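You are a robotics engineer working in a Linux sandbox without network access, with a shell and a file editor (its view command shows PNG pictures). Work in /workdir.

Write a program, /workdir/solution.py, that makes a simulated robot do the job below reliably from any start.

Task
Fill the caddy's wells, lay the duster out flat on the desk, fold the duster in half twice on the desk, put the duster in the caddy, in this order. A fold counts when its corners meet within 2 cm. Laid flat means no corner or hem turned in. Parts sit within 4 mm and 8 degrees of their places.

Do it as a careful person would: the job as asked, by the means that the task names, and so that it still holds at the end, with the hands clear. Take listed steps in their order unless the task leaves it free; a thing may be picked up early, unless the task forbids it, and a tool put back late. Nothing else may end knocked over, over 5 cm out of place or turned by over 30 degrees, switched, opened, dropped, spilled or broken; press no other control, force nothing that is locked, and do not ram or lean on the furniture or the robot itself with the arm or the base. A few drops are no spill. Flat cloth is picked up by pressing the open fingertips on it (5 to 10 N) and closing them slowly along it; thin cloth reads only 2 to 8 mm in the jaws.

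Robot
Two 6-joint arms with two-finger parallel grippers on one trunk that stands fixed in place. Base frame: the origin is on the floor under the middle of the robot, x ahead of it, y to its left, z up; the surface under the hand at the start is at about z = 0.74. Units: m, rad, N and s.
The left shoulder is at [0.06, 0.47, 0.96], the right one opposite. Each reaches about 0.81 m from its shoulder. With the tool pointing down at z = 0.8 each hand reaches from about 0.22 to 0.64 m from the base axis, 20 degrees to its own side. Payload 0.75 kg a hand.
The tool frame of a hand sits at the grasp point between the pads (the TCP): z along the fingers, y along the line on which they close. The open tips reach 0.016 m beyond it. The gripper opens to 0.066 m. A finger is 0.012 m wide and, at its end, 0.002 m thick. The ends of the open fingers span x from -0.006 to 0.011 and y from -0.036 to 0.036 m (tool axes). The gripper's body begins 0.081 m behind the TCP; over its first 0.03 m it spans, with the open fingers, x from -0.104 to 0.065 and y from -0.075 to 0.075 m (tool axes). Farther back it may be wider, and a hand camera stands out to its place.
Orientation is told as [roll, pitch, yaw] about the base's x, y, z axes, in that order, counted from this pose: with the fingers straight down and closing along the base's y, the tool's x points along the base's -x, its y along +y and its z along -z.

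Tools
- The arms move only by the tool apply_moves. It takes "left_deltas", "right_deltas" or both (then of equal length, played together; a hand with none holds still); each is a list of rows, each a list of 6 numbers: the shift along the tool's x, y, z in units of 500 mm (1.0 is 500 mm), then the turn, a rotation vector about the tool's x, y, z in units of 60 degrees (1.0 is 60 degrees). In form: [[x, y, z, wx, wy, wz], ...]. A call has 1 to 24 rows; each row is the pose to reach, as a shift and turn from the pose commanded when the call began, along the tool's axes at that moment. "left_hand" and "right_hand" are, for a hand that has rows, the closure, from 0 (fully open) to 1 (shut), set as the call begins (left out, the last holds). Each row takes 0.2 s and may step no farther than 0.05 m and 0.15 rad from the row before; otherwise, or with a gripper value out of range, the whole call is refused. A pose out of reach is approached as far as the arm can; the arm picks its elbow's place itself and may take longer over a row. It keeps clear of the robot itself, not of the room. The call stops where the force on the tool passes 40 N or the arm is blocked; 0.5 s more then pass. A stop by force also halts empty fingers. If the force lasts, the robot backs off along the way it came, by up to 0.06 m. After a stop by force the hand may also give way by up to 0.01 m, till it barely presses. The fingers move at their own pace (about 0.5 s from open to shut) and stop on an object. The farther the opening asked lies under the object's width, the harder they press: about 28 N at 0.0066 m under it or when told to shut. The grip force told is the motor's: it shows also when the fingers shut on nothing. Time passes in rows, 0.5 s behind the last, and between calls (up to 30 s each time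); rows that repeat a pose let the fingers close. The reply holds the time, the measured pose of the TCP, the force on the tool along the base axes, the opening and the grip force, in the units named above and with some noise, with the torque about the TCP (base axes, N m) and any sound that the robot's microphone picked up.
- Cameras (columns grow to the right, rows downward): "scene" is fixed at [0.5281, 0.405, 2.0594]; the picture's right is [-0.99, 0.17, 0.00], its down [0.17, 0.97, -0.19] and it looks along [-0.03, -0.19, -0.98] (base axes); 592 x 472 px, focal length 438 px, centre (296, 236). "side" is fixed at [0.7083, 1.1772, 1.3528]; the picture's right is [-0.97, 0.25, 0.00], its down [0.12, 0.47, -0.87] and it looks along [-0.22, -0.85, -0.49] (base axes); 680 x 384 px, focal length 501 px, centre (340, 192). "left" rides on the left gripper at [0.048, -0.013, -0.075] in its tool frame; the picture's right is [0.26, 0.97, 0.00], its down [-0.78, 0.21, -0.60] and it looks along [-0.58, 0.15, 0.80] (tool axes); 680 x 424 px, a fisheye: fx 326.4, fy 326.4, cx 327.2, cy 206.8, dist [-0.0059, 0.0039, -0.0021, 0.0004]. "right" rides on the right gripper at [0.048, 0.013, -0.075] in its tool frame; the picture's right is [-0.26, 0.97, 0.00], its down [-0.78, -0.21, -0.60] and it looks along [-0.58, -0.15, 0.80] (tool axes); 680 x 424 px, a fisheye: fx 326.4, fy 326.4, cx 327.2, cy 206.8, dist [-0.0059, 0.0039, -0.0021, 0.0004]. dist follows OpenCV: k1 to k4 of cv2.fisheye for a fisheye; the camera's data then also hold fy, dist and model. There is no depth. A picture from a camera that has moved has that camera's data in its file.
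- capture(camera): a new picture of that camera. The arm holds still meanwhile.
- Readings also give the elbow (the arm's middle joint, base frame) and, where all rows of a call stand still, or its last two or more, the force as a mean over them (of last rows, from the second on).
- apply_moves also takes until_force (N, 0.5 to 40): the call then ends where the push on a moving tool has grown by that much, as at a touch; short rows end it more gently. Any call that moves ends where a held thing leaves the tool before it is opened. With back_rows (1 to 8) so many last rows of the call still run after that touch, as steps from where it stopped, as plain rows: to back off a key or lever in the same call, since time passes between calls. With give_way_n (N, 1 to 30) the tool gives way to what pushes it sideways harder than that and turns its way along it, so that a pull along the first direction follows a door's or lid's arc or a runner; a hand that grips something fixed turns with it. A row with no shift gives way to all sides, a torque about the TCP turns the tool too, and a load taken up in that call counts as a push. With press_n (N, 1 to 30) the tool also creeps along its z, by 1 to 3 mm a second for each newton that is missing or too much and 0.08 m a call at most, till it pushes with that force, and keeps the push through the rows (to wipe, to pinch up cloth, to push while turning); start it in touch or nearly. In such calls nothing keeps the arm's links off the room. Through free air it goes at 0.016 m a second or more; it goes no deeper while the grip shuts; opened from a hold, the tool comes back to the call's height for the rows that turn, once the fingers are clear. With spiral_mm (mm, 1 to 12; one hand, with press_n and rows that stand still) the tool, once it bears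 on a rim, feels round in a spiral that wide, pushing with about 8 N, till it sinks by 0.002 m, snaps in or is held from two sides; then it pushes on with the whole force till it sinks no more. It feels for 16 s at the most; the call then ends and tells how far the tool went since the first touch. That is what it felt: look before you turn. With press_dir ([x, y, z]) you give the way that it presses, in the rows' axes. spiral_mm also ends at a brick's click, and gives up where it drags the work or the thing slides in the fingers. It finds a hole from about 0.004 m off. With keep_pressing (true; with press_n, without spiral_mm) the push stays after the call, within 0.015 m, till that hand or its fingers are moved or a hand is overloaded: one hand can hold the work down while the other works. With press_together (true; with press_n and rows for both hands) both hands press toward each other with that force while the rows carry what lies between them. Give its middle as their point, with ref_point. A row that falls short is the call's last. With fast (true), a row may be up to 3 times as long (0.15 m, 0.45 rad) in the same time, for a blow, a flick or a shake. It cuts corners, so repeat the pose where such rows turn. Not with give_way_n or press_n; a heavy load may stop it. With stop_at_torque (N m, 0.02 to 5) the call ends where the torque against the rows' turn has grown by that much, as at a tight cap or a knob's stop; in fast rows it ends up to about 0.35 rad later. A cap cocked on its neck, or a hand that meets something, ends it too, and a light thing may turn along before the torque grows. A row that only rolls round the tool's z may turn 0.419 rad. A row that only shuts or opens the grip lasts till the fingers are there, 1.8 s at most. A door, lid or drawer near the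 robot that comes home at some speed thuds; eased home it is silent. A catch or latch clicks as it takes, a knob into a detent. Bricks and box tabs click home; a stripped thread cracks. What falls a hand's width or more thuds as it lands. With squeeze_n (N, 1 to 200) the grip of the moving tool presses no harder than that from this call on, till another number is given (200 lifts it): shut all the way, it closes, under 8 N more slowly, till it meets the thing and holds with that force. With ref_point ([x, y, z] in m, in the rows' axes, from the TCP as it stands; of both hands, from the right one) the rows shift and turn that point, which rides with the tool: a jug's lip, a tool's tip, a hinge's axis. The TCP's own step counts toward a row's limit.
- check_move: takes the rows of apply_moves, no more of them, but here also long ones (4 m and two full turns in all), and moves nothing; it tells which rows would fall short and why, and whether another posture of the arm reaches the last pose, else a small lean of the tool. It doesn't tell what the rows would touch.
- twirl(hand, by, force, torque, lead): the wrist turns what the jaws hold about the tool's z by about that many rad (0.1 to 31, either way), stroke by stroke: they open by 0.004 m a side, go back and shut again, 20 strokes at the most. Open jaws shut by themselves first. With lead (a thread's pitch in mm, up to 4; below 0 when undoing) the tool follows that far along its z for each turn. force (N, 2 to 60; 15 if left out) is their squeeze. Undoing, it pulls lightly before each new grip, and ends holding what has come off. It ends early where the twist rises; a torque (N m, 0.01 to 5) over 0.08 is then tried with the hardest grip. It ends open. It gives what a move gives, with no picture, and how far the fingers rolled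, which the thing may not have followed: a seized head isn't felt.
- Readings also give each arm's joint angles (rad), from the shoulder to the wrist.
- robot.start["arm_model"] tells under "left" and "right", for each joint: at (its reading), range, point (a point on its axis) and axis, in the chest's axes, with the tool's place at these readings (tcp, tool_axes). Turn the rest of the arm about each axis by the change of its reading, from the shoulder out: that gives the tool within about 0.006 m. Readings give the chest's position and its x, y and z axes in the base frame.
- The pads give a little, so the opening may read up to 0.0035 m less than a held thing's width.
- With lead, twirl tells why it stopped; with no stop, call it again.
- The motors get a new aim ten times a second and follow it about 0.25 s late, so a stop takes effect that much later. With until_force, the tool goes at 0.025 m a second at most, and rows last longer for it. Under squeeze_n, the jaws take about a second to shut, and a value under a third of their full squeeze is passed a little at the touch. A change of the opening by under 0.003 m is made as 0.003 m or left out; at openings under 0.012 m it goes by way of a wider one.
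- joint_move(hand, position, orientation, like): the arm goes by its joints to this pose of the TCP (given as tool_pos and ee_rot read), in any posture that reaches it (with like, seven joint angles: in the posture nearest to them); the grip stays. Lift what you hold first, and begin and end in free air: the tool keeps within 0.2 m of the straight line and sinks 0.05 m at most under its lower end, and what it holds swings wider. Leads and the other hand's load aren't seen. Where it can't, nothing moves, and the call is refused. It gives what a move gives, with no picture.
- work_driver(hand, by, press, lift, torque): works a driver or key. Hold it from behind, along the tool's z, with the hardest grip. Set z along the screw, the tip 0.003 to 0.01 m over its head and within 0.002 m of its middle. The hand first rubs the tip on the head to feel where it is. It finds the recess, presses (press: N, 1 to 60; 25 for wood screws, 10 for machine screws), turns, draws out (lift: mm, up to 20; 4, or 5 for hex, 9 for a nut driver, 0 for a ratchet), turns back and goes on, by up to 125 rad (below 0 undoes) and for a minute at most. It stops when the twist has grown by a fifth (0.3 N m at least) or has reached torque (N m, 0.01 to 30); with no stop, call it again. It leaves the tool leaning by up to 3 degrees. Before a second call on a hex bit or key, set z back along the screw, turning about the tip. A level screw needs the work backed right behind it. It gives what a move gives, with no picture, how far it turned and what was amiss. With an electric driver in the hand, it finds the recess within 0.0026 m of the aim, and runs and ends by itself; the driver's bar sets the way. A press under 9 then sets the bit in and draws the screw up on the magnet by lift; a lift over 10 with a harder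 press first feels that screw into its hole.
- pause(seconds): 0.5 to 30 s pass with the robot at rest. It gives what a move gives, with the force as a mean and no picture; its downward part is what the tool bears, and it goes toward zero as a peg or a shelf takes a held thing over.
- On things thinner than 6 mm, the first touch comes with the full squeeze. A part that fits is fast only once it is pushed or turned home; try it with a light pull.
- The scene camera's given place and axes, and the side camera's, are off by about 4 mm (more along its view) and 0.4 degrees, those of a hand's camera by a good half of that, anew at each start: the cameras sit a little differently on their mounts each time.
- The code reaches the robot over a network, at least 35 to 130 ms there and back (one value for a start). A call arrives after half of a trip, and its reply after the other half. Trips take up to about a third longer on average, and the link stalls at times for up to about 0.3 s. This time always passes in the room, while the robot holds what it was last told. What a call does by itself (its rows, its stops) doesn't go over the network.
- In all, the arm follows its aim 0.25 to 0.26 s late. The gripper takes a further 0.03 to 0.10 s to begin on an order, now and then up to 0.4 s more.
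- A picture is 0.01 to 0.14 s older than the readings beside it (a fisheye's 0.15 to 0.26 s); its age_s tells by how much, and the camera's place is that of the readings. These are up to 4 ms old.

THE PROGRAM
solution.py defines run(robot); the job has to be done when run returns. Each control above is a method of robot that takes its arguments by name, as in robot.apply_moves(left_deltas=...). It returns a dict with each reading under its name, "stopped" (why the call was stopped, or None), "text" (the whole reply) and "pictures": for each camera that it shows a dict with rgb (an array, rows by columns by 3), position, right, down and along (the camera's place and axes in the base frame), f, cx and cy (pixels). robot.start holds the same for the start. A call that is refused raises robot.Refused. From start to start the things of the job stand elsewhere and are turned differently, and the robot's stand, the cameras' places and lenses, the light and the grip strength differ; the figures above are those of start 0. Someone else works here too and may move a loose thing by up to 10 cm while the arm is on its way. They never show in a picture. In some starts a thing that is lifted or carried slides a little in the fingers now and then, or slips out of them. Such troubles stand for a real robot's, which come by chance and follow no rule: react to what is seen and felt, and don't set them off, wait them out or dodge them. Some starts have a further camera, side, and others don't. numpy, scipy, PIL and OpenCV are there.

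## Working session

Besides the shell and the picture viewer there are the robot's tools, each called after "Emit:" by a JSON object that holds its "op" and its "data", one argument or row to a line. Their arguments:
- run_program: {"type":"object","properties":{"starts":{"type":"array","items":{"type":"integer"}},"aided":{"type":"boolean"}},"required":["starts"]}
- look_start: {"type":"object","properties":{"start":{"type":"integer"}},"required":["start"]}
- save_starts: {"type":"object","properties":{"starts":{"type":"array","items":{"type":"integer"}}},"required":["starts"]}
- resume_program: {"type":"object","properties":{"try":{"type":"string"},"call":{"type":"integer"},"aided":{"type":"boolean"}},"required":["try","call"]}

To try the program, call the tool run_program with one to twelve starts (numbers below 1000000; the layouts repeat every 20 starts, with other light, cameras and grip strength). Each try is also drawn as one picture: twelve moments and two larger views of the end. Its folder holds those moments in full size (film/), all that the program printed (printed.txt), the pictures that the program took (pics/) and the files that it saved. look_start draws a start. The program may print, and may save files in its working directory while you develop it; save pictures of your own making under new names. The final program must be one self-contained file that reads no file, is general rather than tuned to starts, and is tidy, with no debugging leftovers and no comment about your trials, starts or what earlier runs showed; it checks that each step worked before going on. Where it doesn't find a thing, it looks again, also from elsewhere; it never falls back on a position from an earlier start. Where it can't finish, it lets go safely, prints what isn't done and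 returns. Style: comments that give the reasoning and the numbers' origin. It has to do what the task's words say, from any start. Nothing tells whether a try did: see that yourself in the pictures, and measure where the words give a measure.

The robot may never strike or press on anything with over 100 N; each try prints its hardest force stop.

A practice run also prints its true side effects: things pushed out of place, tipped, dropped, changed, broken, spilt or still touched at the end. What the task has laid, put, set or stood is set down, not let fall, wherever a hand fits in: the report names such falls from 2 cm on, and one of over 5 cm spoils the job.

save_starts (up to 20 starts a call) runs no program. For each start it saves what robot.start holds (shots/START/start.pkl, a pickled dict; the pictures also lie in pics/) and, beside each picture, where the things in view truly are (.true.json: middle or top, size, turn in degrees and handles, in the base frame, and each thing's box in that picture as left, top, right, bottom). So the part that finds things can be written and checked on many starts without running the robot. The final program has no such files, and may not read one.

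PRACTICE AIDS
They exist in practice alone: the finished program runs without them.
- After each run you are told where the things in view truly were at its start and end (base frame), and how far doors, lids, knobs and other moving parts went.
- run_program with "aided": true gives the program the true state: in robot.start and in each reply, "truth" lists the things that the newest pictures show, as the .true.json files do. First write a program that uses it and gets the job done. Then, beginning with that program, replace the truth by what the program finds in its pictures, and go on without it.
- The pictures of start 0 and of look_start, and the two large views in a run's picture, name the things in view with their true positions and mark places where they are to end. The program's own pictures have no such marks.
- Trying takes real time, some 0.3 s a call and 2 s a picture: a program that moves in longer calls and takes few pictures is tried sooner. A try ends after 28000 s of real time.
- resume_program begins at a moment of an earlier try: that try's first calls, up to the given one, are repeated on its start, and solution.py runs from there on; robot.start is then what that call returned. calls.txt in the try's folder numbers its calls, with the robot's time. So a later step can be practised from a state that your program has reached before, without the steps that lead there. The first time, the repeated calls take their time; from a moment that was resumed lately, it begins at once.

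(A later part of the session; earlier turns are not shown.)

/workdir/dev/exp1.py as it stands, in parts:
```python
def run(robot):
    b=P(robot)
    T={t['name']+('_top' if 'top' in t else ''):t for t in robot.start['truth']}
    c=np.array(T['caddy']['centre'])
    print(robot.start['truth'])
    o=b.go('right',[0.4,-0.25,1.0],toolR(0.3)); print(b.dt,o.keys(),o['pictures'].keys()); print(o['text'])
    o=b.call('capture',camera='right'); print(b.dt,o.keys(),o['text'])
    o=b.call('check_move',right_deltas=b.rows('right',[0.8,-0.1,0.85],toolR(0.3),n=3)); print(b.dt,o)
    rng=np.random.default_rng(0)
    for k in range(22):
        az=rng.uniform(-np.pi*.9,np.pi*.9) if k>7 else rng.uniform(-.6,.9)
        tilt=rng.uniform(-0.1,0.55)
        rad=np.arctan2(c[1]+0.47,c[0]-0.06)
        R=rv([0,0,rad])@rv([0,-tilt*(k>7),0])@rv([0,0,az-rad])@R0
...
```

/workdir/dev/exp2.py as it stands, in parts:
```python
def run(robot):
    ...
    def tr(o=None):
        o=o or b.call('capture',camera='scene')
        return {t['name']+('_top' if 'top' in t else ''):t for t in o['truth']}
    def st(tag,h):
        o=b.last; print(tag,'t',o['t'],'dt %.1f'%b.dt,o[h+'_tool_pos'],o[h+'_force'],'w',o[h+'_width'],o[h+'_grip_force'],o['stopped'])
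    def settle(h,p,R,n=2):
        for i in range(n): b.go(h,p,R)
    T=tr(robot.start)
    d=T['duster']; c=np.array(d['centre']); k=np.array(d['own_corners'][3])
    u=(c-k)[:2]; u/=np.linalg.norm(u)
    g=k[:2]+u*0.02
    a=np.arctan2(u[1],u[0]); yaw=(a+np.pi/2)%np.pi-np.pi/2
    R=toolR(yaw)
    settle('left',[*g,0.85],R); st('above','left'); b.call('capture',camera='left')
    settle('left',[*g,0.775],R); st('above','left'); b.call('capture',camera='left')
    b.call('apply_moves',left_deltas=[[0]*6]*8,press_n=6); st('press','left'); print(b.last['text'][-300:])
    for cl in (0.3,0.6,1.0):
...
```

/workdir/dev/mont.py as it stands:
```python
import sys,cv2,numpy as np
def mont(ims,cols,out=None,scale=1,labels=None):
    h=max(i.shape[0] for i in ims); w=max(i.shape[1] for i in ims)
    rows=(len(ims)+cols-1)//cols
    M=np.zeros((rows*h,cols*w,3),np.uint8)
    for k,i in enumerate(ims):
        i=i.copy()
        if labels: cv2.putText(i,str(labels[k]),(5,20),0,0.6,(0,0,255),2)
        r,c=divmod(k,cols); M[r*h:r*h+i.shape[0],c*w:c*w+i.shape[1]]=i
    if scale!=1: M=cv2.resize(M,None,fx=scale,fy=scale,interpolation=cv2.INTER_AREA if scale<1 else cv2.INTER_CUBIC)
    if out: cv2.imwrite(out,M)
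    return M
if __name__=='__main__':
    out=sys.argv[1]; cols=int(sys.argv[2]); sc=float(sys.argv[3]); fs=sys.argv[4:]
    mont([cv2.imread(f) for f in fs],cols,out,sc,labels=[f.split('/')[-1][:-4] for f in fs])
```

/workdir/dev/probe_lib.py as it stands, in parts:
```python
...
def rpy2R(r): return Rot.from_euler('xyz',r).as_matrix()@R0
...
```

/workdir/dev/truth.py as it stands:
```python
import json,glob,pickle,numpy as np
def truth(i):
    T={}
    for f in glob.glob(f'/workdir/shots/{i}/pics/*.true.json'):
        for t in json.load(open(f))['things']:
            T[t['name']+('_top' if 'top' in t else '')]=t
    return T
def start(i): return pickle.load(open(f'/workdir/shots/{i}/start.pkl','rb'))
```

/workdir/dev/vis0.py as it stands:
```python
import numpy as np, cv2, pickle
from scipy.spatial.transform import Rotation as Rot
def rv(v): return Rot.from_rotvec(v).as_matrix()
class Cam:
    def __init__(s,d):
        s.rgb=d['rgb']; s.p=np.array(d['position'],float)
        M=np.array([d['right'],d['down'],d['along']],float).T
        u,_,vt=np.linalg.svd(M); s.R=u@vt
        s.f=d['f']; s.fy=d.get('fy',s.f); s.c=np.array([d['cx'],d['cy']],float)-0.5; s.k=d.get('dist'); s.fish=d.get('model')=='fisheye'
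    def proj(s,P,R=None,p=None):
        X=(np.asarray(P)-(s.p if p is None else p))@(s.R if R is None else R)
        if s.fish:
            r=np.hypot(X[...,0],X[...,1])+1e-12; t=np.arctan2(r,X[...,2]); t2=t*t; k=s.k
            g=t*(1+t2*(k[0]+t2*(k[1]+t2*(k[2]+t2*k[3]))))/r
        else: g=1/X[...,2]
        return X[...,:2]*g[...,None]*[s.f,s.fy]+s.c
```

View /workdir/dev/a.png

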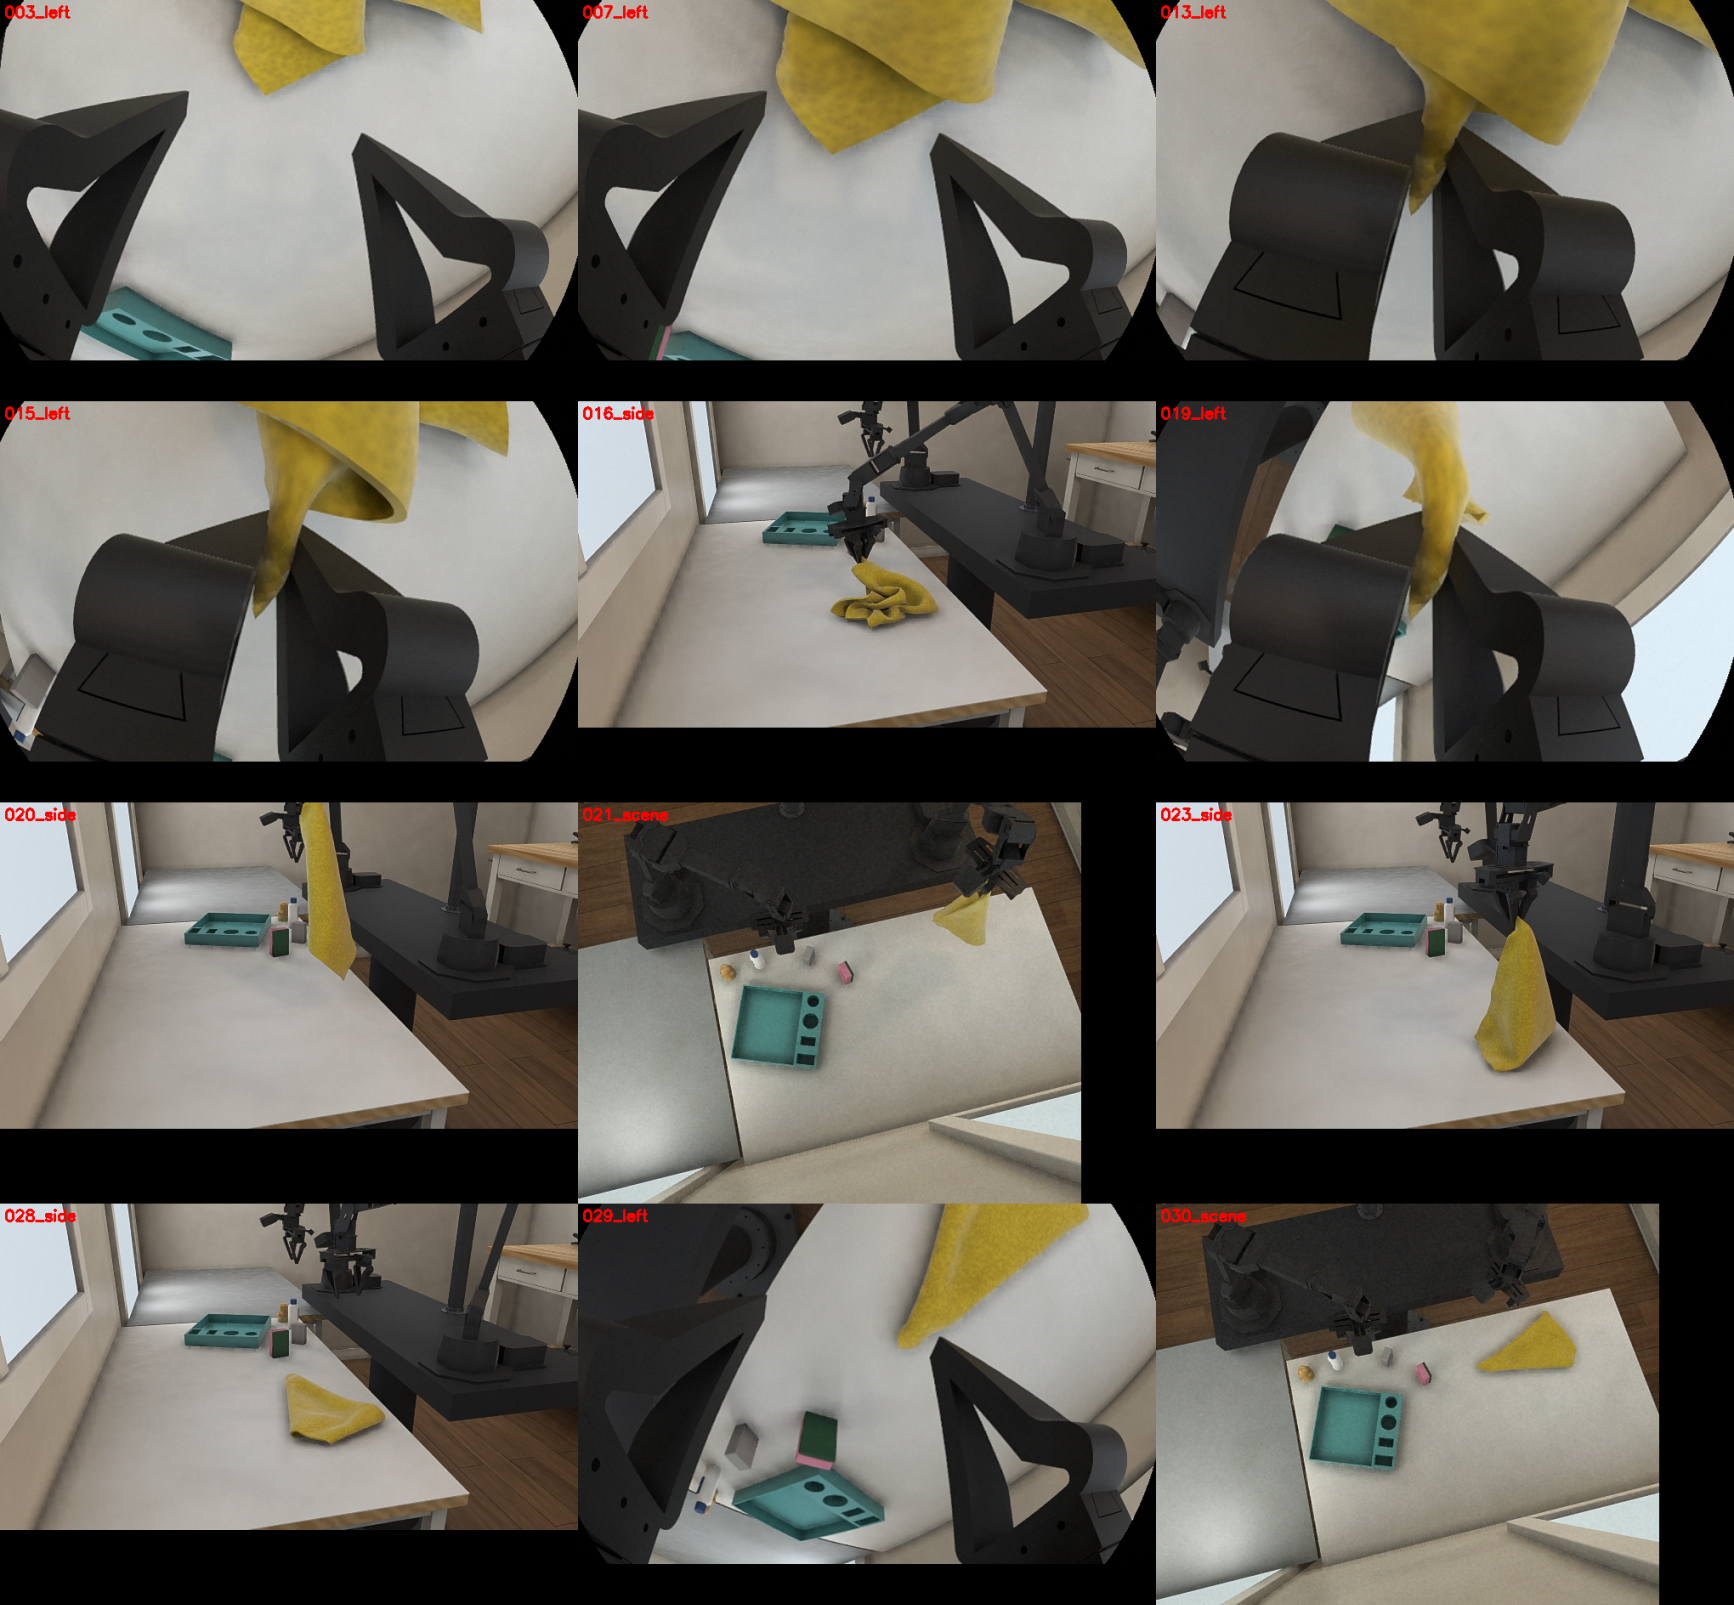

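```bash
cd /workdir; pip list 2>/dev/null | tr '\n' ' ' | tr -s ' '; which gcc cc g++; python3 - <<'E'
import sys; sys.path.insert(0,'dev')
from truth import *
from vis0 import *
from mont import mont
L=pickle.load(open('runs/003_start1/log.pkl','rb'))
prev=None
for n,k,o in L:
    c=[t for t in o.get('truth',[]) if t['name']=='caddy' and 'centre' in t]
    if c and c[0]['centre']!=prev: prev=c[0]['centre']; print(n,o.get('t'),prev,c[0]['yaw'],o.get('right_tool_pos'))
ims=[]
for i in range(20):
    T=truth(i); d=T['duster']; c=np.array(d['centre'])
    cam=Cam(start(i)['pictures']['scene'])
    u,v=np.meshgrid(np.arange(-0.16,0.16,0.001),np.arange(-0.16,0.16,0.001))
    m=cam.proj(np.dstack([c[0]-v,c[1]-u,0*u+0.755])).astype('f4')
    im=cv2.remap(cam.rgb[:,:,::-1],m,None,cv2.INTER_CUBIC)
    for j,k in enumerate(d['own_corners']):
        p=(int(160-(k[1]-c[1])*1000),int(160-(k[0]-c[0])*1000)); cv2.circle(im,p,3,(255,0,0),-1); cv2.putText(im,'%d:%d'%(j,round((k[2]-.74)*1000)),p,0,0.45,(255,0,0),1)
    ims.append(im)
mont(ims,5,'dev/a.png',1,list(range(20)))
E
```

```text
start 0.0 [0.543, -0.214, 0.76] -20.0 [0.3295, -0.1279, 1.0196]
apply_moves 35.5 [0.585, -0.229, 0.76] -22.0 [0.4487, -0.2774, 0.7805]
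apply_moves 38.0 [0.582, -0.23, 0.76] -22.0 [0.4422, -0.2927, 0.7743]
apply_moves 39.9 [0.575, -0.235, 0.76] -22.0 [0.4324, -0.3054, 0.7728]
apply_moves 41.7 [0.564, -0.247, 0.76] -20.0 [0.4252, -0.3239, 0.7738]
apply_moves 43.5 [0.553, -0.256, 0.76] -16.0 [0.4191, -0.3416, 0.7741]
apply_moves 45.3 [0.551, -0.258, 0.76] -16.0 [0.4439, -0.2842, 0.9326]which: no gcc in (/usr/local/sbin:/usr/local/bin:/usr/sbin:/usr/bin:/sbin:/bin)
which: no cc in (/usr/local/sbin:/usr/local/bin:/usr/sbin:/usr/bin:/sbin:/bin)
which: no g++ in (/usr/local/sbin:/usr/local/bin:/usr/sbin:/usr/bin:/sbin:/bin)
```

View /workdir/dev/a.png

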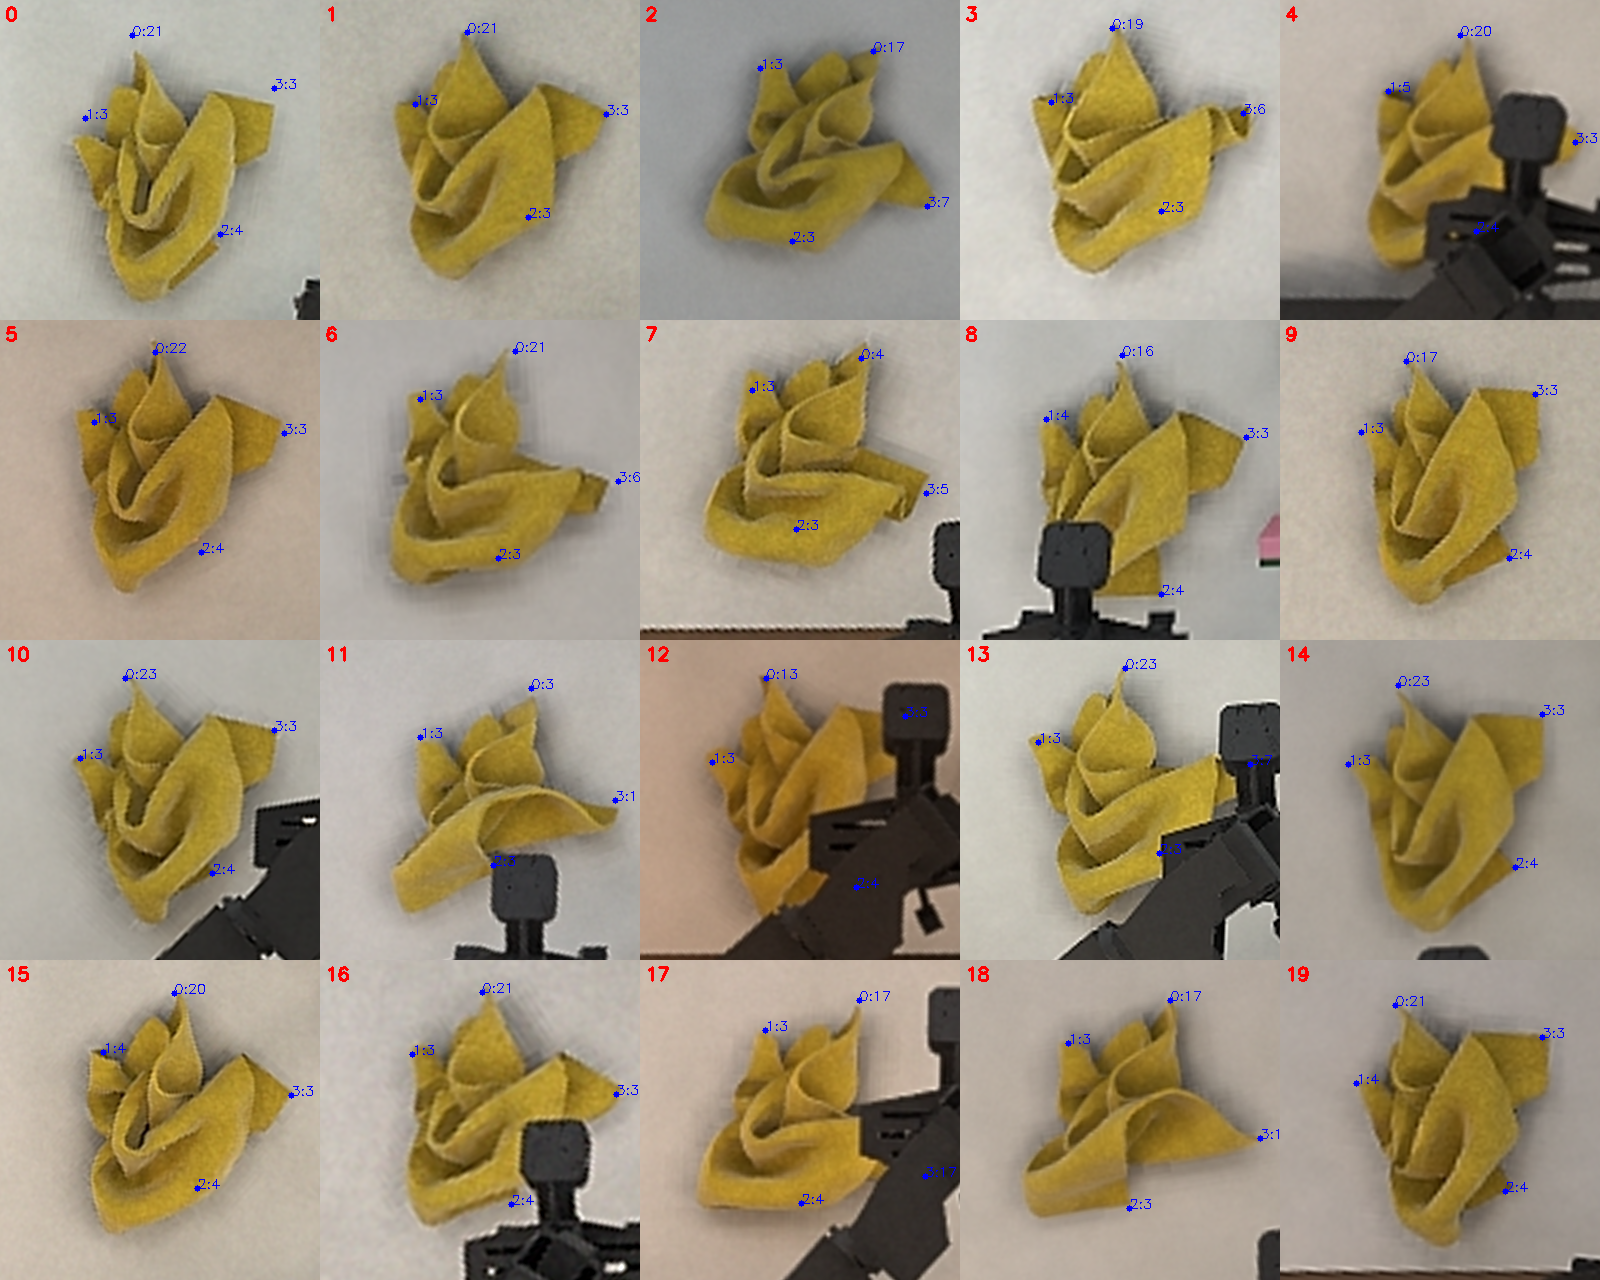

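```bash
cd /workdir
cat > dev/kin0.py <<'E'
import numpy as np
from scipy.spatial.transform import Rotation as Rot
def Rz(a): c,s=np.cos(a),np.sin(a); return np.array([[c,-s,0],[s,c,0],[0,0,1]])
def Ry(a): c,s=np.cos(a),np.sin(a); return np.array([[c,0,s],[0,1,0],[-s,0,c]])
U,OFF,F,T=0.3059,0.1965,0.3,0.2
def fk(q,sg=-1):
    A=Rz(q[0]); B=A@Ry(q[1]+q[2]); R=B@Rz(q[3])@Ry(q[4])@Rz(q[5])
    return np.array([0.06,0.47*sg,0.96])+U*(A@Ry(q[1]+OFF))[:,2]+F*B[:,2]+T*R[:,2],R
def ik(p,R,sg=-1):
    w=p-T*R[:,2]-[0.06,0.47*sg,0.96]; d=np.linalg.norm(w)
    a=np.arctan2(w[1],w[0]); e=np.arccos(np.clip((d*d-U*U-F*F)/(2*U*F),-1,1))
    s=np.arctan2(np.hypot(w[0],w[1]),w[2])-np.arctan2(F*np.sin(e),U+F*np.cos(e))
    W=(Rz(a)@Ry(s+e)).T@R
    return np.array([a,s-OFF,e+OFF,np.arctan2(W[1,2],W[0,2]),np.arccos(W[2,2]),np.arctan2(W[2,1],-W[2,0])])
def qof(o,h): 
    q=np.array(o[h+'_joint angles'])[[0,1,3,4,5,6]]
    return q*[-1,1,1,-1,1,-1] if h=='left' else q
E
python3 - <<'E'
import sys; sys.path.insert(0,'dev')
from kin0 import *; from probe_lib import *
np.set_printoptions(precision=1,suppress=True,linewidth=200)
L=pickle.load(open('runs/002_start1/log.pkl','rb'))
prev=None
for n,k,o in L:
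    if n=='joint_move':
        q=qof(o,'right'); p,R=fk(q); pm=np.array(o['right_tool_pos']); Rm=rpy2R(o['right_ee_rot'])
        qc=ik(np.array(k['position']),rpy2R(k['orientation'])); qm=ik(pm,Rm)
        print((p-pm)*1000,np.degrees(Rot.from_matrix(R@Rm.T).magnitude()).round(2),'err mrad',(q-qc)*1000,'dir',np.sign(qc-prev).astype(int) if prev is not None else '')
        prev=qc
E
```

```text
[-0.2  0.7 -0.3] 0.09 err mrad [-1.5  5.9 13.6  2.   6.9  5. ] dir 
[ 0.1  0.1 -0.5] 0.07 err mrad [ 2.5 12.7  6.   2.   1.7  7.6] dir [-1  1 -1  0  1 -1]
[ 0.1  0.1 -0.2] 0.03 err mrad [ -1.8  49.  -11.2  -2.   11.6  -4. ] dir [ 1 -1  1  0 -1  1]
[ 0.2 -0.2  0.2] 0.09 err mrad [-0.2  8.5  8.3  0.   3.6 -4.7] dir [-1  1 -1  0  1  1]
[-0.  -0.5 -0.3] 0.13 err mrad [-3.   8.1 13.1  0.  -1.8 -8.5] dir [ 1  1 -1  0  1  1]
[ 0.4 -0.3  0.2] 0.12 err mrad [-0.8  8.3 12.4  2.  -2.3  6.8] dir [-1  1 -1  0  1 -1]
[-0.6  0.1  0.1] 0.1 err mrad [1.8 3.4 3.5 3.  2.6 7.5] dir [-1  1  1  0 -1 -1]
[-0.1  0.4 -0.9] 0.14 err mrad [-2.9 48.7 10.5  0.  -3.8 -6.6] dir [ 1 -1 -1  0  1  1]
[ 0.4  0.3 -0.5] 0.04 err mrad [-2.2 42.7 -4.7  3.   6.5  3. ] dir [-1 -1  1 -1 -1 -1]
[-0.3  0.3 -0.9] 0.2 err mrad [ 2.8 10.2 10.1 -1.3 -0.3  2.8] dir [-1  1 -1  1  1 -1]
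[ 0.1 -0.1 -0.5] 0.09 err mrad [ 1.4 42.7 -3.4 -0.5  2.4 -8.3] dir [-1 -1  1  1 -1  1]
[ 0.4  0.1 -0.1] 0.11 err mrad [-2.1  5.6 14.   1.6  0.6 -6.7] dir [ 1  1 -1 -1 -1  1]
[ 0.2  0.  -0. ] 0.02 err mrad [-1.3  9.1 11.6  0.8 -2.3  6.8] dir [ 1  1 -1 -1  1 -1]
[ 0.4 -0.1  0.4] 0.05 err mrad [ 1.2 42.2 -4.3 -0.4 -1.9  1.1] dir [-1 -1  1  1  1 -1]
[0.2 0.5 0.3] 0.1 err mrad [-0.5 27.8 -4.6 -3.5  7.1  1.5] dir [ 1 -1  1  1 -1  1]
[0.2 0.1 0.4] 0.12 err mrad [-2.9  3.5 14.1  4.3 -1.8 -6.2] dir [ 1  1 -1 -1  1  1]
[ 0.2  0.4 -0.3] 0.17 err mrad [ 4.8  6.7 -2.6 -2.7  4.8  5.5] dir [-1  1  1  1 -1 -1]
[ 0.  -0.4 -0.9] 0.24 err mrad [ 0.2 30.1 -3.3 -4.   6.1 -0.3] dir [ 1 -1  1 -1 -1  1]
[ 0.5 -0.2 -0.3] 0.15 err mrad [-2.3  3.3 15.3 -3.9  6.1  5.2] dir [ 1  1 -1  1 -1 -1]
[ 0.3 -0.5 -0.4] 0.14 err mrad [ 2.1  6.6 14.8 -1.7 -6.2 -0.4] dir [-1  1 -1 -1  1 -1]
[-0.4  0.2 -0.5] 0.18 err mrad [ 0.3  8.4  3.3 -0.5  6.7 -0.8] dir [ 1  1  1 -1 -1  1]
[-0.2  0.2 -0.6] 0.21 err mrad [ 0.3 39.1 -5.7 -0.2 11.2  4.9] dir [ 1 -1  1 -1 -1 -1]
```

```bash
cd /workdir; cat > dev/fit0.py <<'E'
import sys; sys.path.insert(0,'/workdir/dev')
from vis0 import *
def seg(a,b,step=0.006):
    a,b=np.array(a,float),np.array(b,float); n=max(2,int(np.linalg.norm(b-a)/step)); t=(np.arange(n)+.5)[:,None]/n
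    return a+(b-a)*t, np.tile((b-a)/np.linalg.norm(b-a),(n,1))
def box_sil(h,eye):
    # half sizes h, centred; returns points, tangents, inward dirs
    out=[]
    vis={(i,s):s*eye[i]>h[i] for i in range(3) for s in(-1,1)}
    for k in range(3):
        i,j=(k+1)%3,(k+2)%3
        for si in(-1,1):
            for sj in(-1,1):
                if vis[i,si]!=vis[j,sj]:
                    a=np.zeros(3); a[i]=si*h[i]; a[j]=sj*h[j]; b=a.copy(); a[k]=-h[k]; b[k]=h[k]
                    P,Tn=seg(a,b); n=np.zeros(3); n[i]=-si; n[j]=-sj
                    out.append((P,Tn,np.tile(n,(len(P),1))))
    return [np.vstack(x) for x in zip(*out)]
def loop(pts,z,sign):
    out=[]
    for a,b in zip(pts,np.roll(pts,-1,0)):
        P,Tn=seg([*a,z],[*b,z],0.003); out.append((P,Tn,sign*np.cross(Tn,[0,0,1])))
    return [np.vstack(x) for x in zip(*out)]
def circ(c,r,z,n=36):
    a=np.arange(n)*2*np.pi/n; u=np.c_[np.cos(a),np.sin(a),0*a]
    return [np.r_[c,z]+r*u,np.cross([0,0,1],u),u]
def rect(c,w,h): return np.array(c)+np.array([[-1,-1],[1,-1],[1,1],[-1,1]])*[w/2,h/2]
def feats(cam):
    im=cv2.GaussianBlur(cam.rgb.astype('f4'),(0,0),0.8)+3
    teal=(im[...,1]-im[...,0])/(im[...,1]+im[...,0])
    lum=im[...,1]
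    dark=((lum<85)&(teal<0.08)).astype('u1')
    dark=cv2.dilate(cv2.morphologyEx(dark,cv2.MORPH_OPEN,np.ones((7,7))),np.ones((7,7)))
    return teal,lum,dark
def search(cam,R,p,feat,dark,P,Tn,N,reach,thr):
    uv=cam.proj(P,R,p); t=cam.proj(P+1e-4*Tn,R,p)-uv; t/=np.linalg.norm(t,axis=1)[:,None]
    n=t[:,::-1]*[1,-1]; n*=np.sign(((cam.proj(P+1e-4*N,R,p)-uv)*n).sum(1))[:,None]
    o=np.arange(-reach-1,reach+1.01,0.5); m=(uv[:,None]+n[:,None]*o[None,:,None]).astype('f4')
    pr=cv2.remap(feat,m,None,cv2.INTER_LINEAR); bad=cv2.remap(dark,m,None,cv2.INTER_NEAREST,borderValue=1)
    g=pr[:,4:]-pr[:,:-4]; g[(bad[:,4:]|bad[:,:-4])>0]=0
    k=np.clip(g.argmax(1),1,g.shape[1]-2); i=np.arange(len(k)); a,b,c=g[i,k-1],g[i,k],g[i,k+1]
    d=o[k+2]+0.25*np.clip((a-c)/np.minimum(a-2*b+c,-1e-9),-1,1)
    ok=(b>thr)&(a>0)&(c>0)
    return P[ok],(uv+n*d[:,None])[ok],n[ok],ok
def solve(cam,R,p,P,uv,n,sc):
    x=np.zeros(6)
    for it in range(4):
        f=lambda x:((cam.proj(P,rv(x[3:])@R,p+x[:3])-uv)*n).sum(1)
        r=f(x); J=np.array([(f(x+e*1e-5)-r)/1e-5 for e in np.eye(6)]).T
        w=1/(1+(r/sc)**2); x-=np.linalg.solve(J.T@(J*w[:,None])+np.eye(6)*10,J.T@(w*r))
    return rv(x[3:])@R,p+x[:3],r,np.linalg.inv(J.T@(J*w[:,None]))
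E
python3 - <<'E'
import sys; sys.path.insert(0,'dev')
from fit0 import *
from mont import mont
L=pickle.load(open('runs/002_start1/log.pkl','rb'))
cams=[Cam(o['pictures']['right']) for n,k,o in L if n=='capture' and 'right' in o['pictures']]
c=np.array([0.543,-0.214,0.76]); Rc=rv([0,0,np.radians(-20)])
ims=[]
for ci,cam in enumerate(cams[:23]):
    R=Rc.T@cam.R; p=Rc.T@(cam.p-c); teal,lum,dark=feats(cam)
    for reach in (35,20,8,4,3):
        P,Tn,N=box_sil([.125,.138,.02],p)
        a=search(cam,R,p,teal,dark,P,Tn,N,reach,0.05)
        R,p,r,C=solve(cam,R,p,*a[:3],reach/4)
    print(ci,len(r),np.median(abs(r)).round(2),((Rc@p+c-cam.p)*1000).round(1),np.degrees(Rot.from_matrix(Rc@R@cam.R.T).as_rotvec()).round(2),(np.sqrt(np.diag(C))[:3]*1000).round(1))
    u,v=np.meshgrid(np.arange(-0.135,0.135,0.00025),np.arange(0.148,0.05,-0.00025))
    m=cam.proj(np.dstack([u,v,0*u+0.02]),R,p).astype('f4')
    im=cv2.remap(cam.rgb[:,:,::-1],m,None,cv2.INTER_CUBIC).astype('f4'); im[cv2.remap(dark,m,None,cv2.INTER_NEAREST,borderValue=1)>0]=np.nan
    ims.append(im)
med=np.nan_to_num(np.nanmedian(ims,0))
mont([np.clip(np.nan_to_num(x)*1.5,0,255).astype('u1') for x in (med,ims[7],ims[11],ims[5])],2,'dev/a.png',0.8)
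E
```

```text
0 139 0.27 [-21.6  16.   -7.5] [-5.6  -4.06 -1.03] [2.2 1.8 2.9]
1 114 0.13 [-1.4  3.8  1. ] [-4.15 -1.31 -0.43] [0.6 1.7 0.5]
2 110 0.14 [-1.4  4.7  1.2] [-4.09 -1.31 -1.53] [2.1 2.  0.9]
3 121 0.13 [1.4 4.5 2.6] [-4.1  -1.56 -0.7 ] [1.1 1.6 1. ]
4 100 0.2 [-1.6  6.6 -2. ] [-4.46 -1.5  -0.74] [1.5 2.2 0.5]
5 110 0.19 [-1.2  7.7 -3.1] [-4.6  -1.48 -1.03] [1.5 2.4 0.7]
6 98 0.17 [-3.3  9.4 -1.7] [-4.6  -1.75 -2.08] [2.2 2.  0.6]
7 98 0.14 [-1.3  5.4  2.3] [-3.99 -1.07 -1.18] [1.7 1.6 0.4]
8 89 0.12 [ 0.3  7.8 -2.1] [-4.65 -1.26 -1.04] [3.1 2.3 0.5]
9 118 0.13 [1.2 4.3 1.7] [-4.05 -0.86 -0.68] [0.9 1.5 1. ]
10 109 0.13 [-0.2  3.2  4. ] [-3.82 -0.9  -1.29] [1.7 1.9 0.6]
11 156 0.13 [3.  2.4 5.3] [-3.89 -0.58 -0.44] [1.9 0.9 0.6]
12 86 0.12 [-0.2  8.3 -2.1] [-4.27 -0.82 -0.51] [2.9 2.9 0.7]
13 89 0.22 [-0.3  8.7 -3. ] [-4.77 -1.09 -1.05] [1.8 1.9 0.5]
14 125 0.12 [0.1 3.8 2.9] [-4.18 -0.94 -0.95] [1.7 0.9 0.9]
15 136 0.25 [-11.6   9.8   1.8] [-4.17 -1.3   0.02] [1.7 1.3 2. ]
16 114 0.3 [-8.4 12.  -4.1] [-4.37 -2.16 -0.98] [2.1 2.3 1.2]
17 111 0.12 [1.5 1.4 3.3] [-3.26 -0.23 -0.4 ] [1.3 1.6 0.5]
18 174 0.2 [1.1 1.1 6.5] [-3.52 -0.25 -0.24] [1.6 0.9 1.3]
19 100 0.16 [-0.6  7.1  2. ] [-2.5   0.05  0.39] [1.7 2.1 1.3]
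20 112 0.13 [1.7 3.8 4.1] [-3.84 -0.92 -1.73] [2.4 2.3 0.9]
21 88 0.16 [-0.3  7.7 -1.1] [-4.46 -1.11 -1.35] [3.  2.6 0.7]
22 137 0.19 [-1.8  4.7  0.5] [-3.82 -1.68 -0.72] [1.  1.8 1.2]
```

View /workdir/dev/a.png

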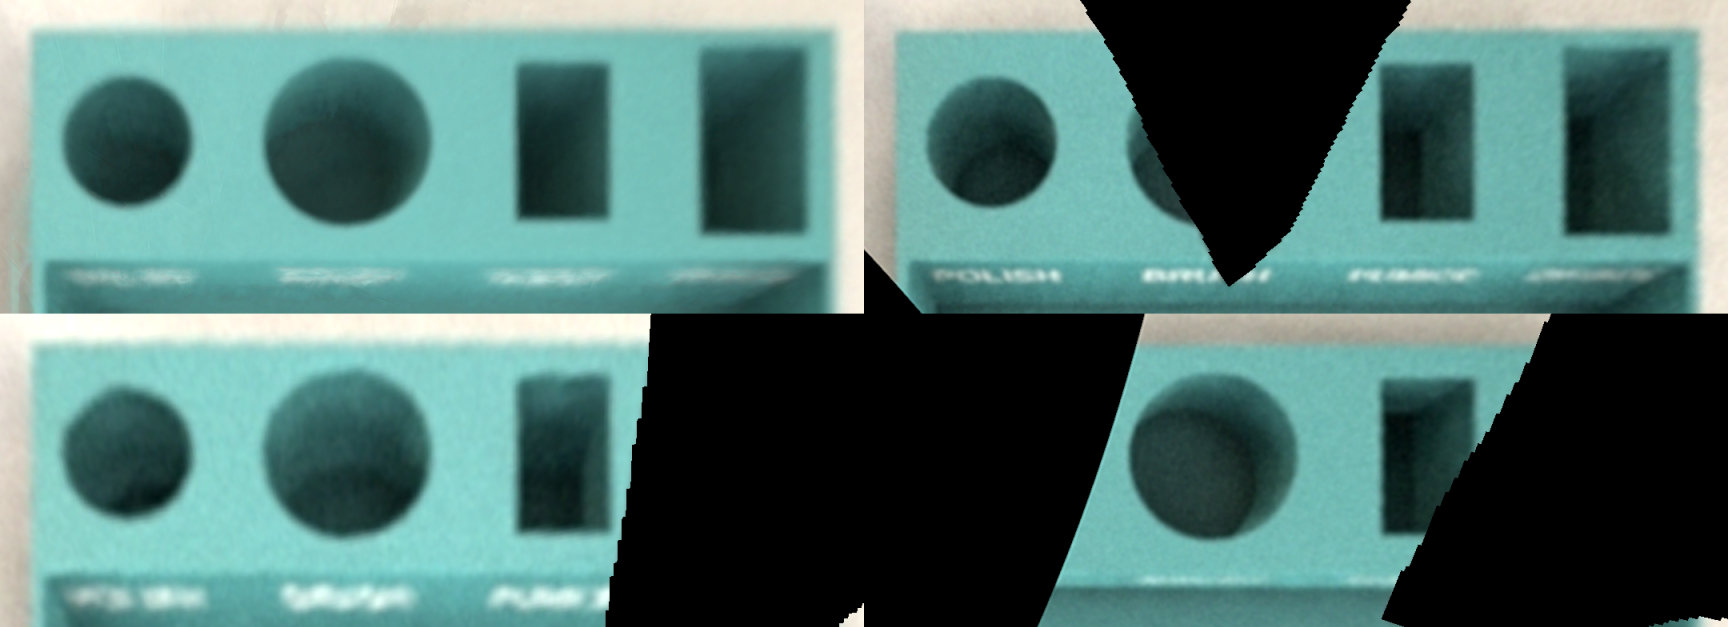

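```bash
cd /workdir; cat > dev/fit1.py <<'E'
import sys; sys.path.insert(0,'/workdir/dev')
from fit0 import *
from kin0 import *
from scipy.optimize import least_squares
G0=np.array([-0.0952,-0.0262,0.041,0.1005,0.104,0.0205,0.0265,0.029,0.049,0.033,0.058,0.119,0.066,-0.132])
def wells(G):
    W=[circ([G[0],G[4]],G[5],.02),circ([G[1],G[4]],G[6],.02,48)]
    for x,w,h in((G[2],G[7],G[8]),(G[3],G[9],G[10])):
        q=rect([x,G[4]],w,h); out=[]
        for a,b in zip(q,np.roll(q,-1,0)):
            t=np.linspace(.12,.88,9)[:,None]; d=np.r_[b-a,0]/np.linalg.norm(b-a)
            out.append((np.c_[a+(b-a)*t,np.full(9,.02)],np.tile(d,(9,1)),np.tile(np.cross(d,[0,0,1]),(9,1))))
        W.append([np.vstack(x) for x in zip(*out)])
    q=np.array([[-G[11],G[13]],[G[11],G[13]],[G[11],G[12]],[-G[11],G[12]]]); out=[]
    for a,b in zip(q,np.roll(q,-1,0)):
        t=np.linspace(.04,.96,30)[:,None]; d=np.r_[b-a,0]/np.linalg.norm(b-a)
        out.append((np.c_[a+(b-a)*t,np.full(30,.02)],np.tile(d,(30,1)),np.tile(np.cross(d,[0,0,1]),(30,1))))
    W.append([np.vstack(x) for x in zip(*out)])
    return [np.vstack(x) for x in zip(*W)]
def views(L,hand,c,Rc,G=G0):
    V=[]; last=L[0][2]
    for n,k,o in L:
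        if 'left_tool_pos' in o: last=o
        if n=='capture' and hand in o['pictures']:
            cam=Cam(o['pictures'][hand]); R=Rc.T@cam.R; p=Rc.T@(cam.p-c); teal,lum,dark=feats(cam)
            if V: R=Rc.T@V[-1]['dR']@cam.R
            for reach in (35,20,8,4,3,2):
                a=search(cam,R,p,teal,dark,*box_sil([.125,.138,.02],p),reach,0.05)
                if reach<10:
                    b=search(cam,R,p,lum,dark,*wells(G),min(reach,4),5); A=[np.vstack(x) for x in zip(a[:3],b[:3])]
                else: A=a[:3]
                R,p,r,C=solve(cam,R,p,*A,reach/4)
            V.append(dict(cam=cam,R=R,p=p,a=a,b=b,C=C,r=r,o=last,dR=Rc@R@cam.R.T))
    return V
if __name__=='__main__':
    np.set_printoptions(precision=2,suppress=True,linewidth=200)
    L=pickle.load(open('runs/002_start1/log.pkl','rb'))
    c=np.array([0.543,-0.214,0.76]); Rc=rv([0,0,np.radians(-20)])
    G=G0.copy()
    for rep in range(3):
        V=views(L,'right',c,Rc,G)[1:23]
        def f(x):
            W=wells(x[:14])[0]; out=[]
            for i,v in enumerate(V):
                y=x[14+6*i:20+6*i]; R=rv(y[3:])@v['R']; p=v['p']+y[:3]
                out.append(((v['cam'].proj(v['a'][0],R,p)-v['a'][1])*v['a'][2]).sum(1))
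                out.append(((v['cam'].proj(W[v['b'][3]],R,p)-v['b'][1])*v['b'][2]).sum(1))
            return np.concatenate(out)
        s=least_squares(f,np.r_[G,np.zeros(6*len(V))],loss='cauchy',f_scale=0.4,max_nfev=8); G=s.x[:14]
        print(G*1000,np.median(abs(s.fun)))
    for v in V: print((Rc@v['p']+c-v['cam'].p)*1000,np.degrees(Rot.from_matrix(v['dR']).as_rotvec()),np.sqrt(np.diag(v['C']))[:3]*1000,qof(v['o'],'right'))
    pickle.dump(V,open('dev/V1.pkl','wb'))
E
python3 dev/fit1.py
```

```text
[ -95.07  -26.51   40.98  100.39  103.8    20.22   26.22   28.91   49.02   32.92   58.29  121.04   66.42 -134.39] 0.22507741857636251
[ -95.38  -26.96   40.61  100.15  103.94   20.12   26.16   28.97   48.9    33.     58.3   122.21   66.7  -135.36] 0.2197887427107651
[ -95.34  -26.91   40.65  100.17  103.93   20.13   26.15   28.97   48.91   33.     58.25  121.66   66.66 -135.41] 0.20930288420499393
[-1.52  4.36  1.05] [-4.23 -1.27 -0.46] [0.51 0.64 0.31] [0.59 0.55 1.26 0.   1.36 0.24]
[-2.15  6.11  1.13] [-4.28 -1.38 -1.61] [1.27 0.92 0.56] [ 0.55  0.57  1.03  0.    1.56 -0.22]
[-0.19  5.16  2.38] [-4.14 -1.7  -0.75] [0.82 1.07 0.54] [ 0.58  0.42  1.28 -0.    1.49 -0.05]
[-2.2   7.15 -1.92] [-4.49 -1.51 -0.67] [0.58 1.1  0.36] [0.58 0.57 1.09 0.   1.5  0.91]
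[-2.07  8.87 -3.55] [-4.74 -1.57 -0.94] [0.69 1.16 0.46] [0.59 0.6  1.   0.   1.56 1.14]
[-2.3   9.03 -1.33] [-4.49 -1.59 -2.04] [0.9  1.14 0.46] [0.59 0.63 0.85 0.   1.68 0.62]
[-1.76  6.93  2.35] [-4.22 -1.13 -1.32] [0.77 0.54 0.29] [0.5  0.68 1.02 0.   1.45 0.07]
[-0.94  7.03 -2.06] [-4.48 -1.38 -0.95] [0.8  1.17 0.3 ] [0.53 0.6  0.99 0.   1.6  0.66]
[0.76 4.79 1.8 ] [-4.12 -0.84 -0.7 ] [0.75 0.92 0.51] [ 0.53  0.33  1.49 -0.    1.26  0.13]
[-0.37  4.65  4.9 ] [-4.11 -0.92 -1.33] [0.98 0.83 0.36] [ 0.46  0.55  1.11  0.    1.46 -1.74]
[1.91 1.91 4.75] [-3.8  -0.72 -0.47] [1.11 0.65 0.45] [ 0.39  0.35  1.37  0.01  1.41 -1.24]
[ 2.26  9.15 -1.48] [-4.26 -0.39 -0.76] [1.92 2.57 0.53] [0.48 0.47 1.22 0.   1.28 2.46]
[-0.34  7.93 -2.63] [-4.55 -1.06 -1.03] [0.6  0.95 0.27] [0.51 0.67 1.06 0.   1.4  1.06]
[0.66 2.56 2.83] [-4.01 -0.79 -0.87] [1.2  0.82 0.69] [ 0.41  0.35  1.35  0.    1.45 -0.56]
[-0.94  0.27 -0.53] [-2.65 -0.32  0.42] [0.78 0.7  1.11] [ 0.44 -0.2   2.16  0.03  0.71 -0.31]
[-2.51  8.65 -2.  ] [-3.86 -1.35 -0.95] [0.79 1.42 0.53] [ 0.61  0.21  1.5  -0.04  1.15  1.04]
[1.35 1.97 3.27] [-3.33 -0.22 -0.46] [0.89 0.77 0.39] [ 0.37  0.29  1.52  0.03  1.12 -1.1 ]
[-0.3  -1.71  0.89] [-2.8  -0.52 -0.35] [0.85 0.6  0.92] [ 0.43 -0.2   2.    0.02  1.01 -0.91]
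[-0.25  7.74  2.86] [-2.72  0.11  0.4 ] [0.9  0.63 0.44] [ 0.44  0.31  1.75  0.04  0.58 -2.  ]
[0.78 4.7  4.96] [-4.05 -1.05 -1.81] [1.53 1.23 0.52] [ 0.4   0.54  1.01 -0.    1.61 -2.19]
[-0.94  7.6  -0.96] [-4.39 -1.15 -1.33] [1.02 1.35 0.39] [ 0.52  0.56  1.01 -0.    1.54  0.63]
[-2.29  3.76 -0.19] [-3.62 -1.71 -0.76] [0.59 1.25 0.58] [ 0.68  0.14  1.63 -0.04  1.23  0.47]
```

```bash
cd /workdir; cat > dev/fit2.py <<'E'
import sys; sys.path.insert(0,'/workdir/dev')
from fit1 import *
from probe_lib import rpy2R
np.set_printoptions(precision=2,suppress=True,linewidth=200)
V=pickle.load(open('dev/V1.pkl','rb'))
c=np.array([0.543,-0.214,0.76]); Rc=rv([0,0,np.radians(-20)])
def model(x,v,terms):
    o=v['o']; pm=np.array(o['right_tool_pos']); Rm=rpy2R(o['right_ee_rot']); q=ik(pm,Rm)
    cam=v['cam']; pc=Rm.T@(cam.p-pm); Rcam=Rm.T@cam.R
    dq=x[:6].copy(); k=15
    p0,R0_=fk(q); r=np.hypot(*(p0[:2]-[.06,-.47]))
    if 'sag' in terms:
        dq[1]+=x[k]*(r-.5); dq[2]+=x[k+1]*(np.sin(q[1]+q[2])-1); dq[4]+=x[k+2]*np.sin(q[1]+q[2]+q[4]); k+=3
    if 'gain' in terms:
        dq+=x[k:k+6]*(q-[.5,.4,1.2,0,1.4,0]); k+=6
    p,R=fk(q+dq)
    if 'base' in terms:
        B=rv(np.r_[x[k:k+2],0]); p=B@(p-[.06,-.47,.96])+[.06,-.47,.96]+x[k+2:k+5]; R=B@R; k+=5
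    if 'twist' in terms:
        A=Rz(q[0]); B=rv(A[:,0]*x[k]); e=np.array([.06,-.47,.96])+U*(A@Ry(q[1]+OFF))[:,2]; p=B@(p-e)+e; R=B@R; k+=1
    P=p+R@(pc+x[6:9]); Rw=R@rv(x[9:12])@Rcam
    R2=rv([0,0,x[14]])@Rc
    return R2.T@(P-c-np.r_[x[12:14],0]),R2.T@Rw
for terms in ([],['sag'],['sag','gain'],['sag','base'],['sag','base','gain']):
    n=15+3*('sag' in terms)+6*('gain' in terms)+5*('base' in terms)
    def f(x,raw=False):
        out=[]
        for v in V:
            p,R=model(x,v,terms); e=np.r_[p-v['p'],Rot.from_matrix(R@v['R'].T).as_rotvec()]
            out.append(e if raw else np.linalg.solve(np.linalg.cholesky(v['C']+np.diag([1e-6]*3+[1e-5]*3)),e))
        if raw: return np.array(out)
        return np.r_[np.concatenate(out),x[6:9]/.003,x[9:12]/.005,x[12:14]/.001,x[14]/.005,x[:6]/.1,x[15:]/.1]
    s=least_squares(f,np.zeros(n)); e=f(s.x,True)
    print(terms,s.cost.round(1),'rms mm',e[:,:3].std(0)*1000,'deg',np.degrees(e[:,3:].std(0)))
    print('  dq',np.degrees(s.x[:6]),'cam',s.x[6:9]*1000,np.degrees(s.x[9:12]),'rest',s.x[15:]*1000)
    if terms==['sag']: print(np.c_[e[:,:3]*1000,np.degrees(e[:,3:])])
E
python3 dev/fit2.py
```

```text
[] 53.7 rms mm [1.08 0.91 1.16] deg [0.2  0.17 0.26]
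  dq [ 1.53  0.81 -0.7  -4.11  1.2   2.94] cam [ 2.44  0.02 -4.06] [ 0.17 -0.19  0.01] rest []
['sag'] 52.3 rms mm [1.07 0.97 1.09] deg [0.22 0.18 0.26]
  dq [ 1.51  1.   -0.89 -4.1   1.19  2.91] cam [ 2.48  0.02 -4.79] [ 0.19 -0.21  0.01] rest [-20.44  -9.79  -2.36]
[[-0.89  0.58 -0.97  0.16 -0.28 -0.01]
 [ 0.35 -0.82  0.77  0.13 -0.07  0.29]
 [-0.68 -0.63 -0.72 -0.12  0.03 -0.18]
 [ 0.5   0.31 -0.14  0.11  0.05 -0.42]
 [ 1.11 -0.72  0.96  0.31  0.2  -0.4 ]
 [ 0.52 -1.37  0.01  0.17  0.07  0.2 ]
 [-0.47 -1.25 -1.77  0.   -0.13  0.39]
 [-0.77  0.15  0.66 -0.01 -0.01 -0.41]
 [-1.47 -1.1  -1.01  0.2  -0.26  0.24]
 [ 1.71 -0.52 -0.17  0.21  0.18  0.21]
 [-0.67  0.61  0.19 -0.22  0.02 -0.38]
 [-0.23 -1.28  0.46  0.41  0.08 -0.21]
 [-1.38 -0.68  0.1   0.19  0.02  0.21]
 [-0.81  0.91  0.74 -0.18 -0.09 -0.05]
 [ 0.18  0.93  2.15 -0.28  0.16 -0.03]
 [ 1.97 -1.7   0.5   0.23  0.28  0.04]
 [-1.    0.25  0.33 -0.1  -0.09  0.05]
 [ 1.36  2.26  3.4  -0.48  0.08  0.  ]
 [ 1.08 -0.96 -1.01  0.33  0.24  0.56]
 [ 1.77 -0.47 -0.73 -0.18  0.54  0.22]
 [-0.63 -0.65 -0.3   0.14 -0.05 -0.15]
 [ 1.44  0.97  0.41 -0.09  0.01  0.04]]
['sag', 'gain'] 47.7 rms mm [0.95 0.85 1.07] deg [0.23 0.16 0.25]
  dq [ 1.53  1.03 -1.17 -4.1   1.49  2.9 ] cam [ 2.1  -0.16 -3.61] [ 0.19 -0.22  0.01] rest [ -4.29  18.82 -16.45   7.9    3.68   8.96  -4.86  -4.6   -1.05]
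['sag', 'base'] 41.7 rms mm [1.07 0.87 0.85] deg [0.17 0.16 0.25]
  dq [ 1.62  1.04  0.17 -3.66  1.15  2.98] cam [ 2.55 -0.12 -3.39] [ 0.08 -0.16  0.02] rest [ 16.43   3.27   0.24   1.32 -20.09   6.78   1.34  -1.48]
['sag', 'base', 'gain'] 37.5 rms mm [0.96 0.84 0.72] deg [0.17 0.16 0.25]
  dq [ 1.64  0.76  0.28 -3.75  1.62  2.99] cam [ 2.14 -0.26 -2.61] [ 0.09 -0.15  0.01] rest [ -6.36  10.29  -9.27  13.4    8.43  -1.61 -41.49 -11.61  -0.66   5.8  -24.04   8.15   2.48  -4.87]
```

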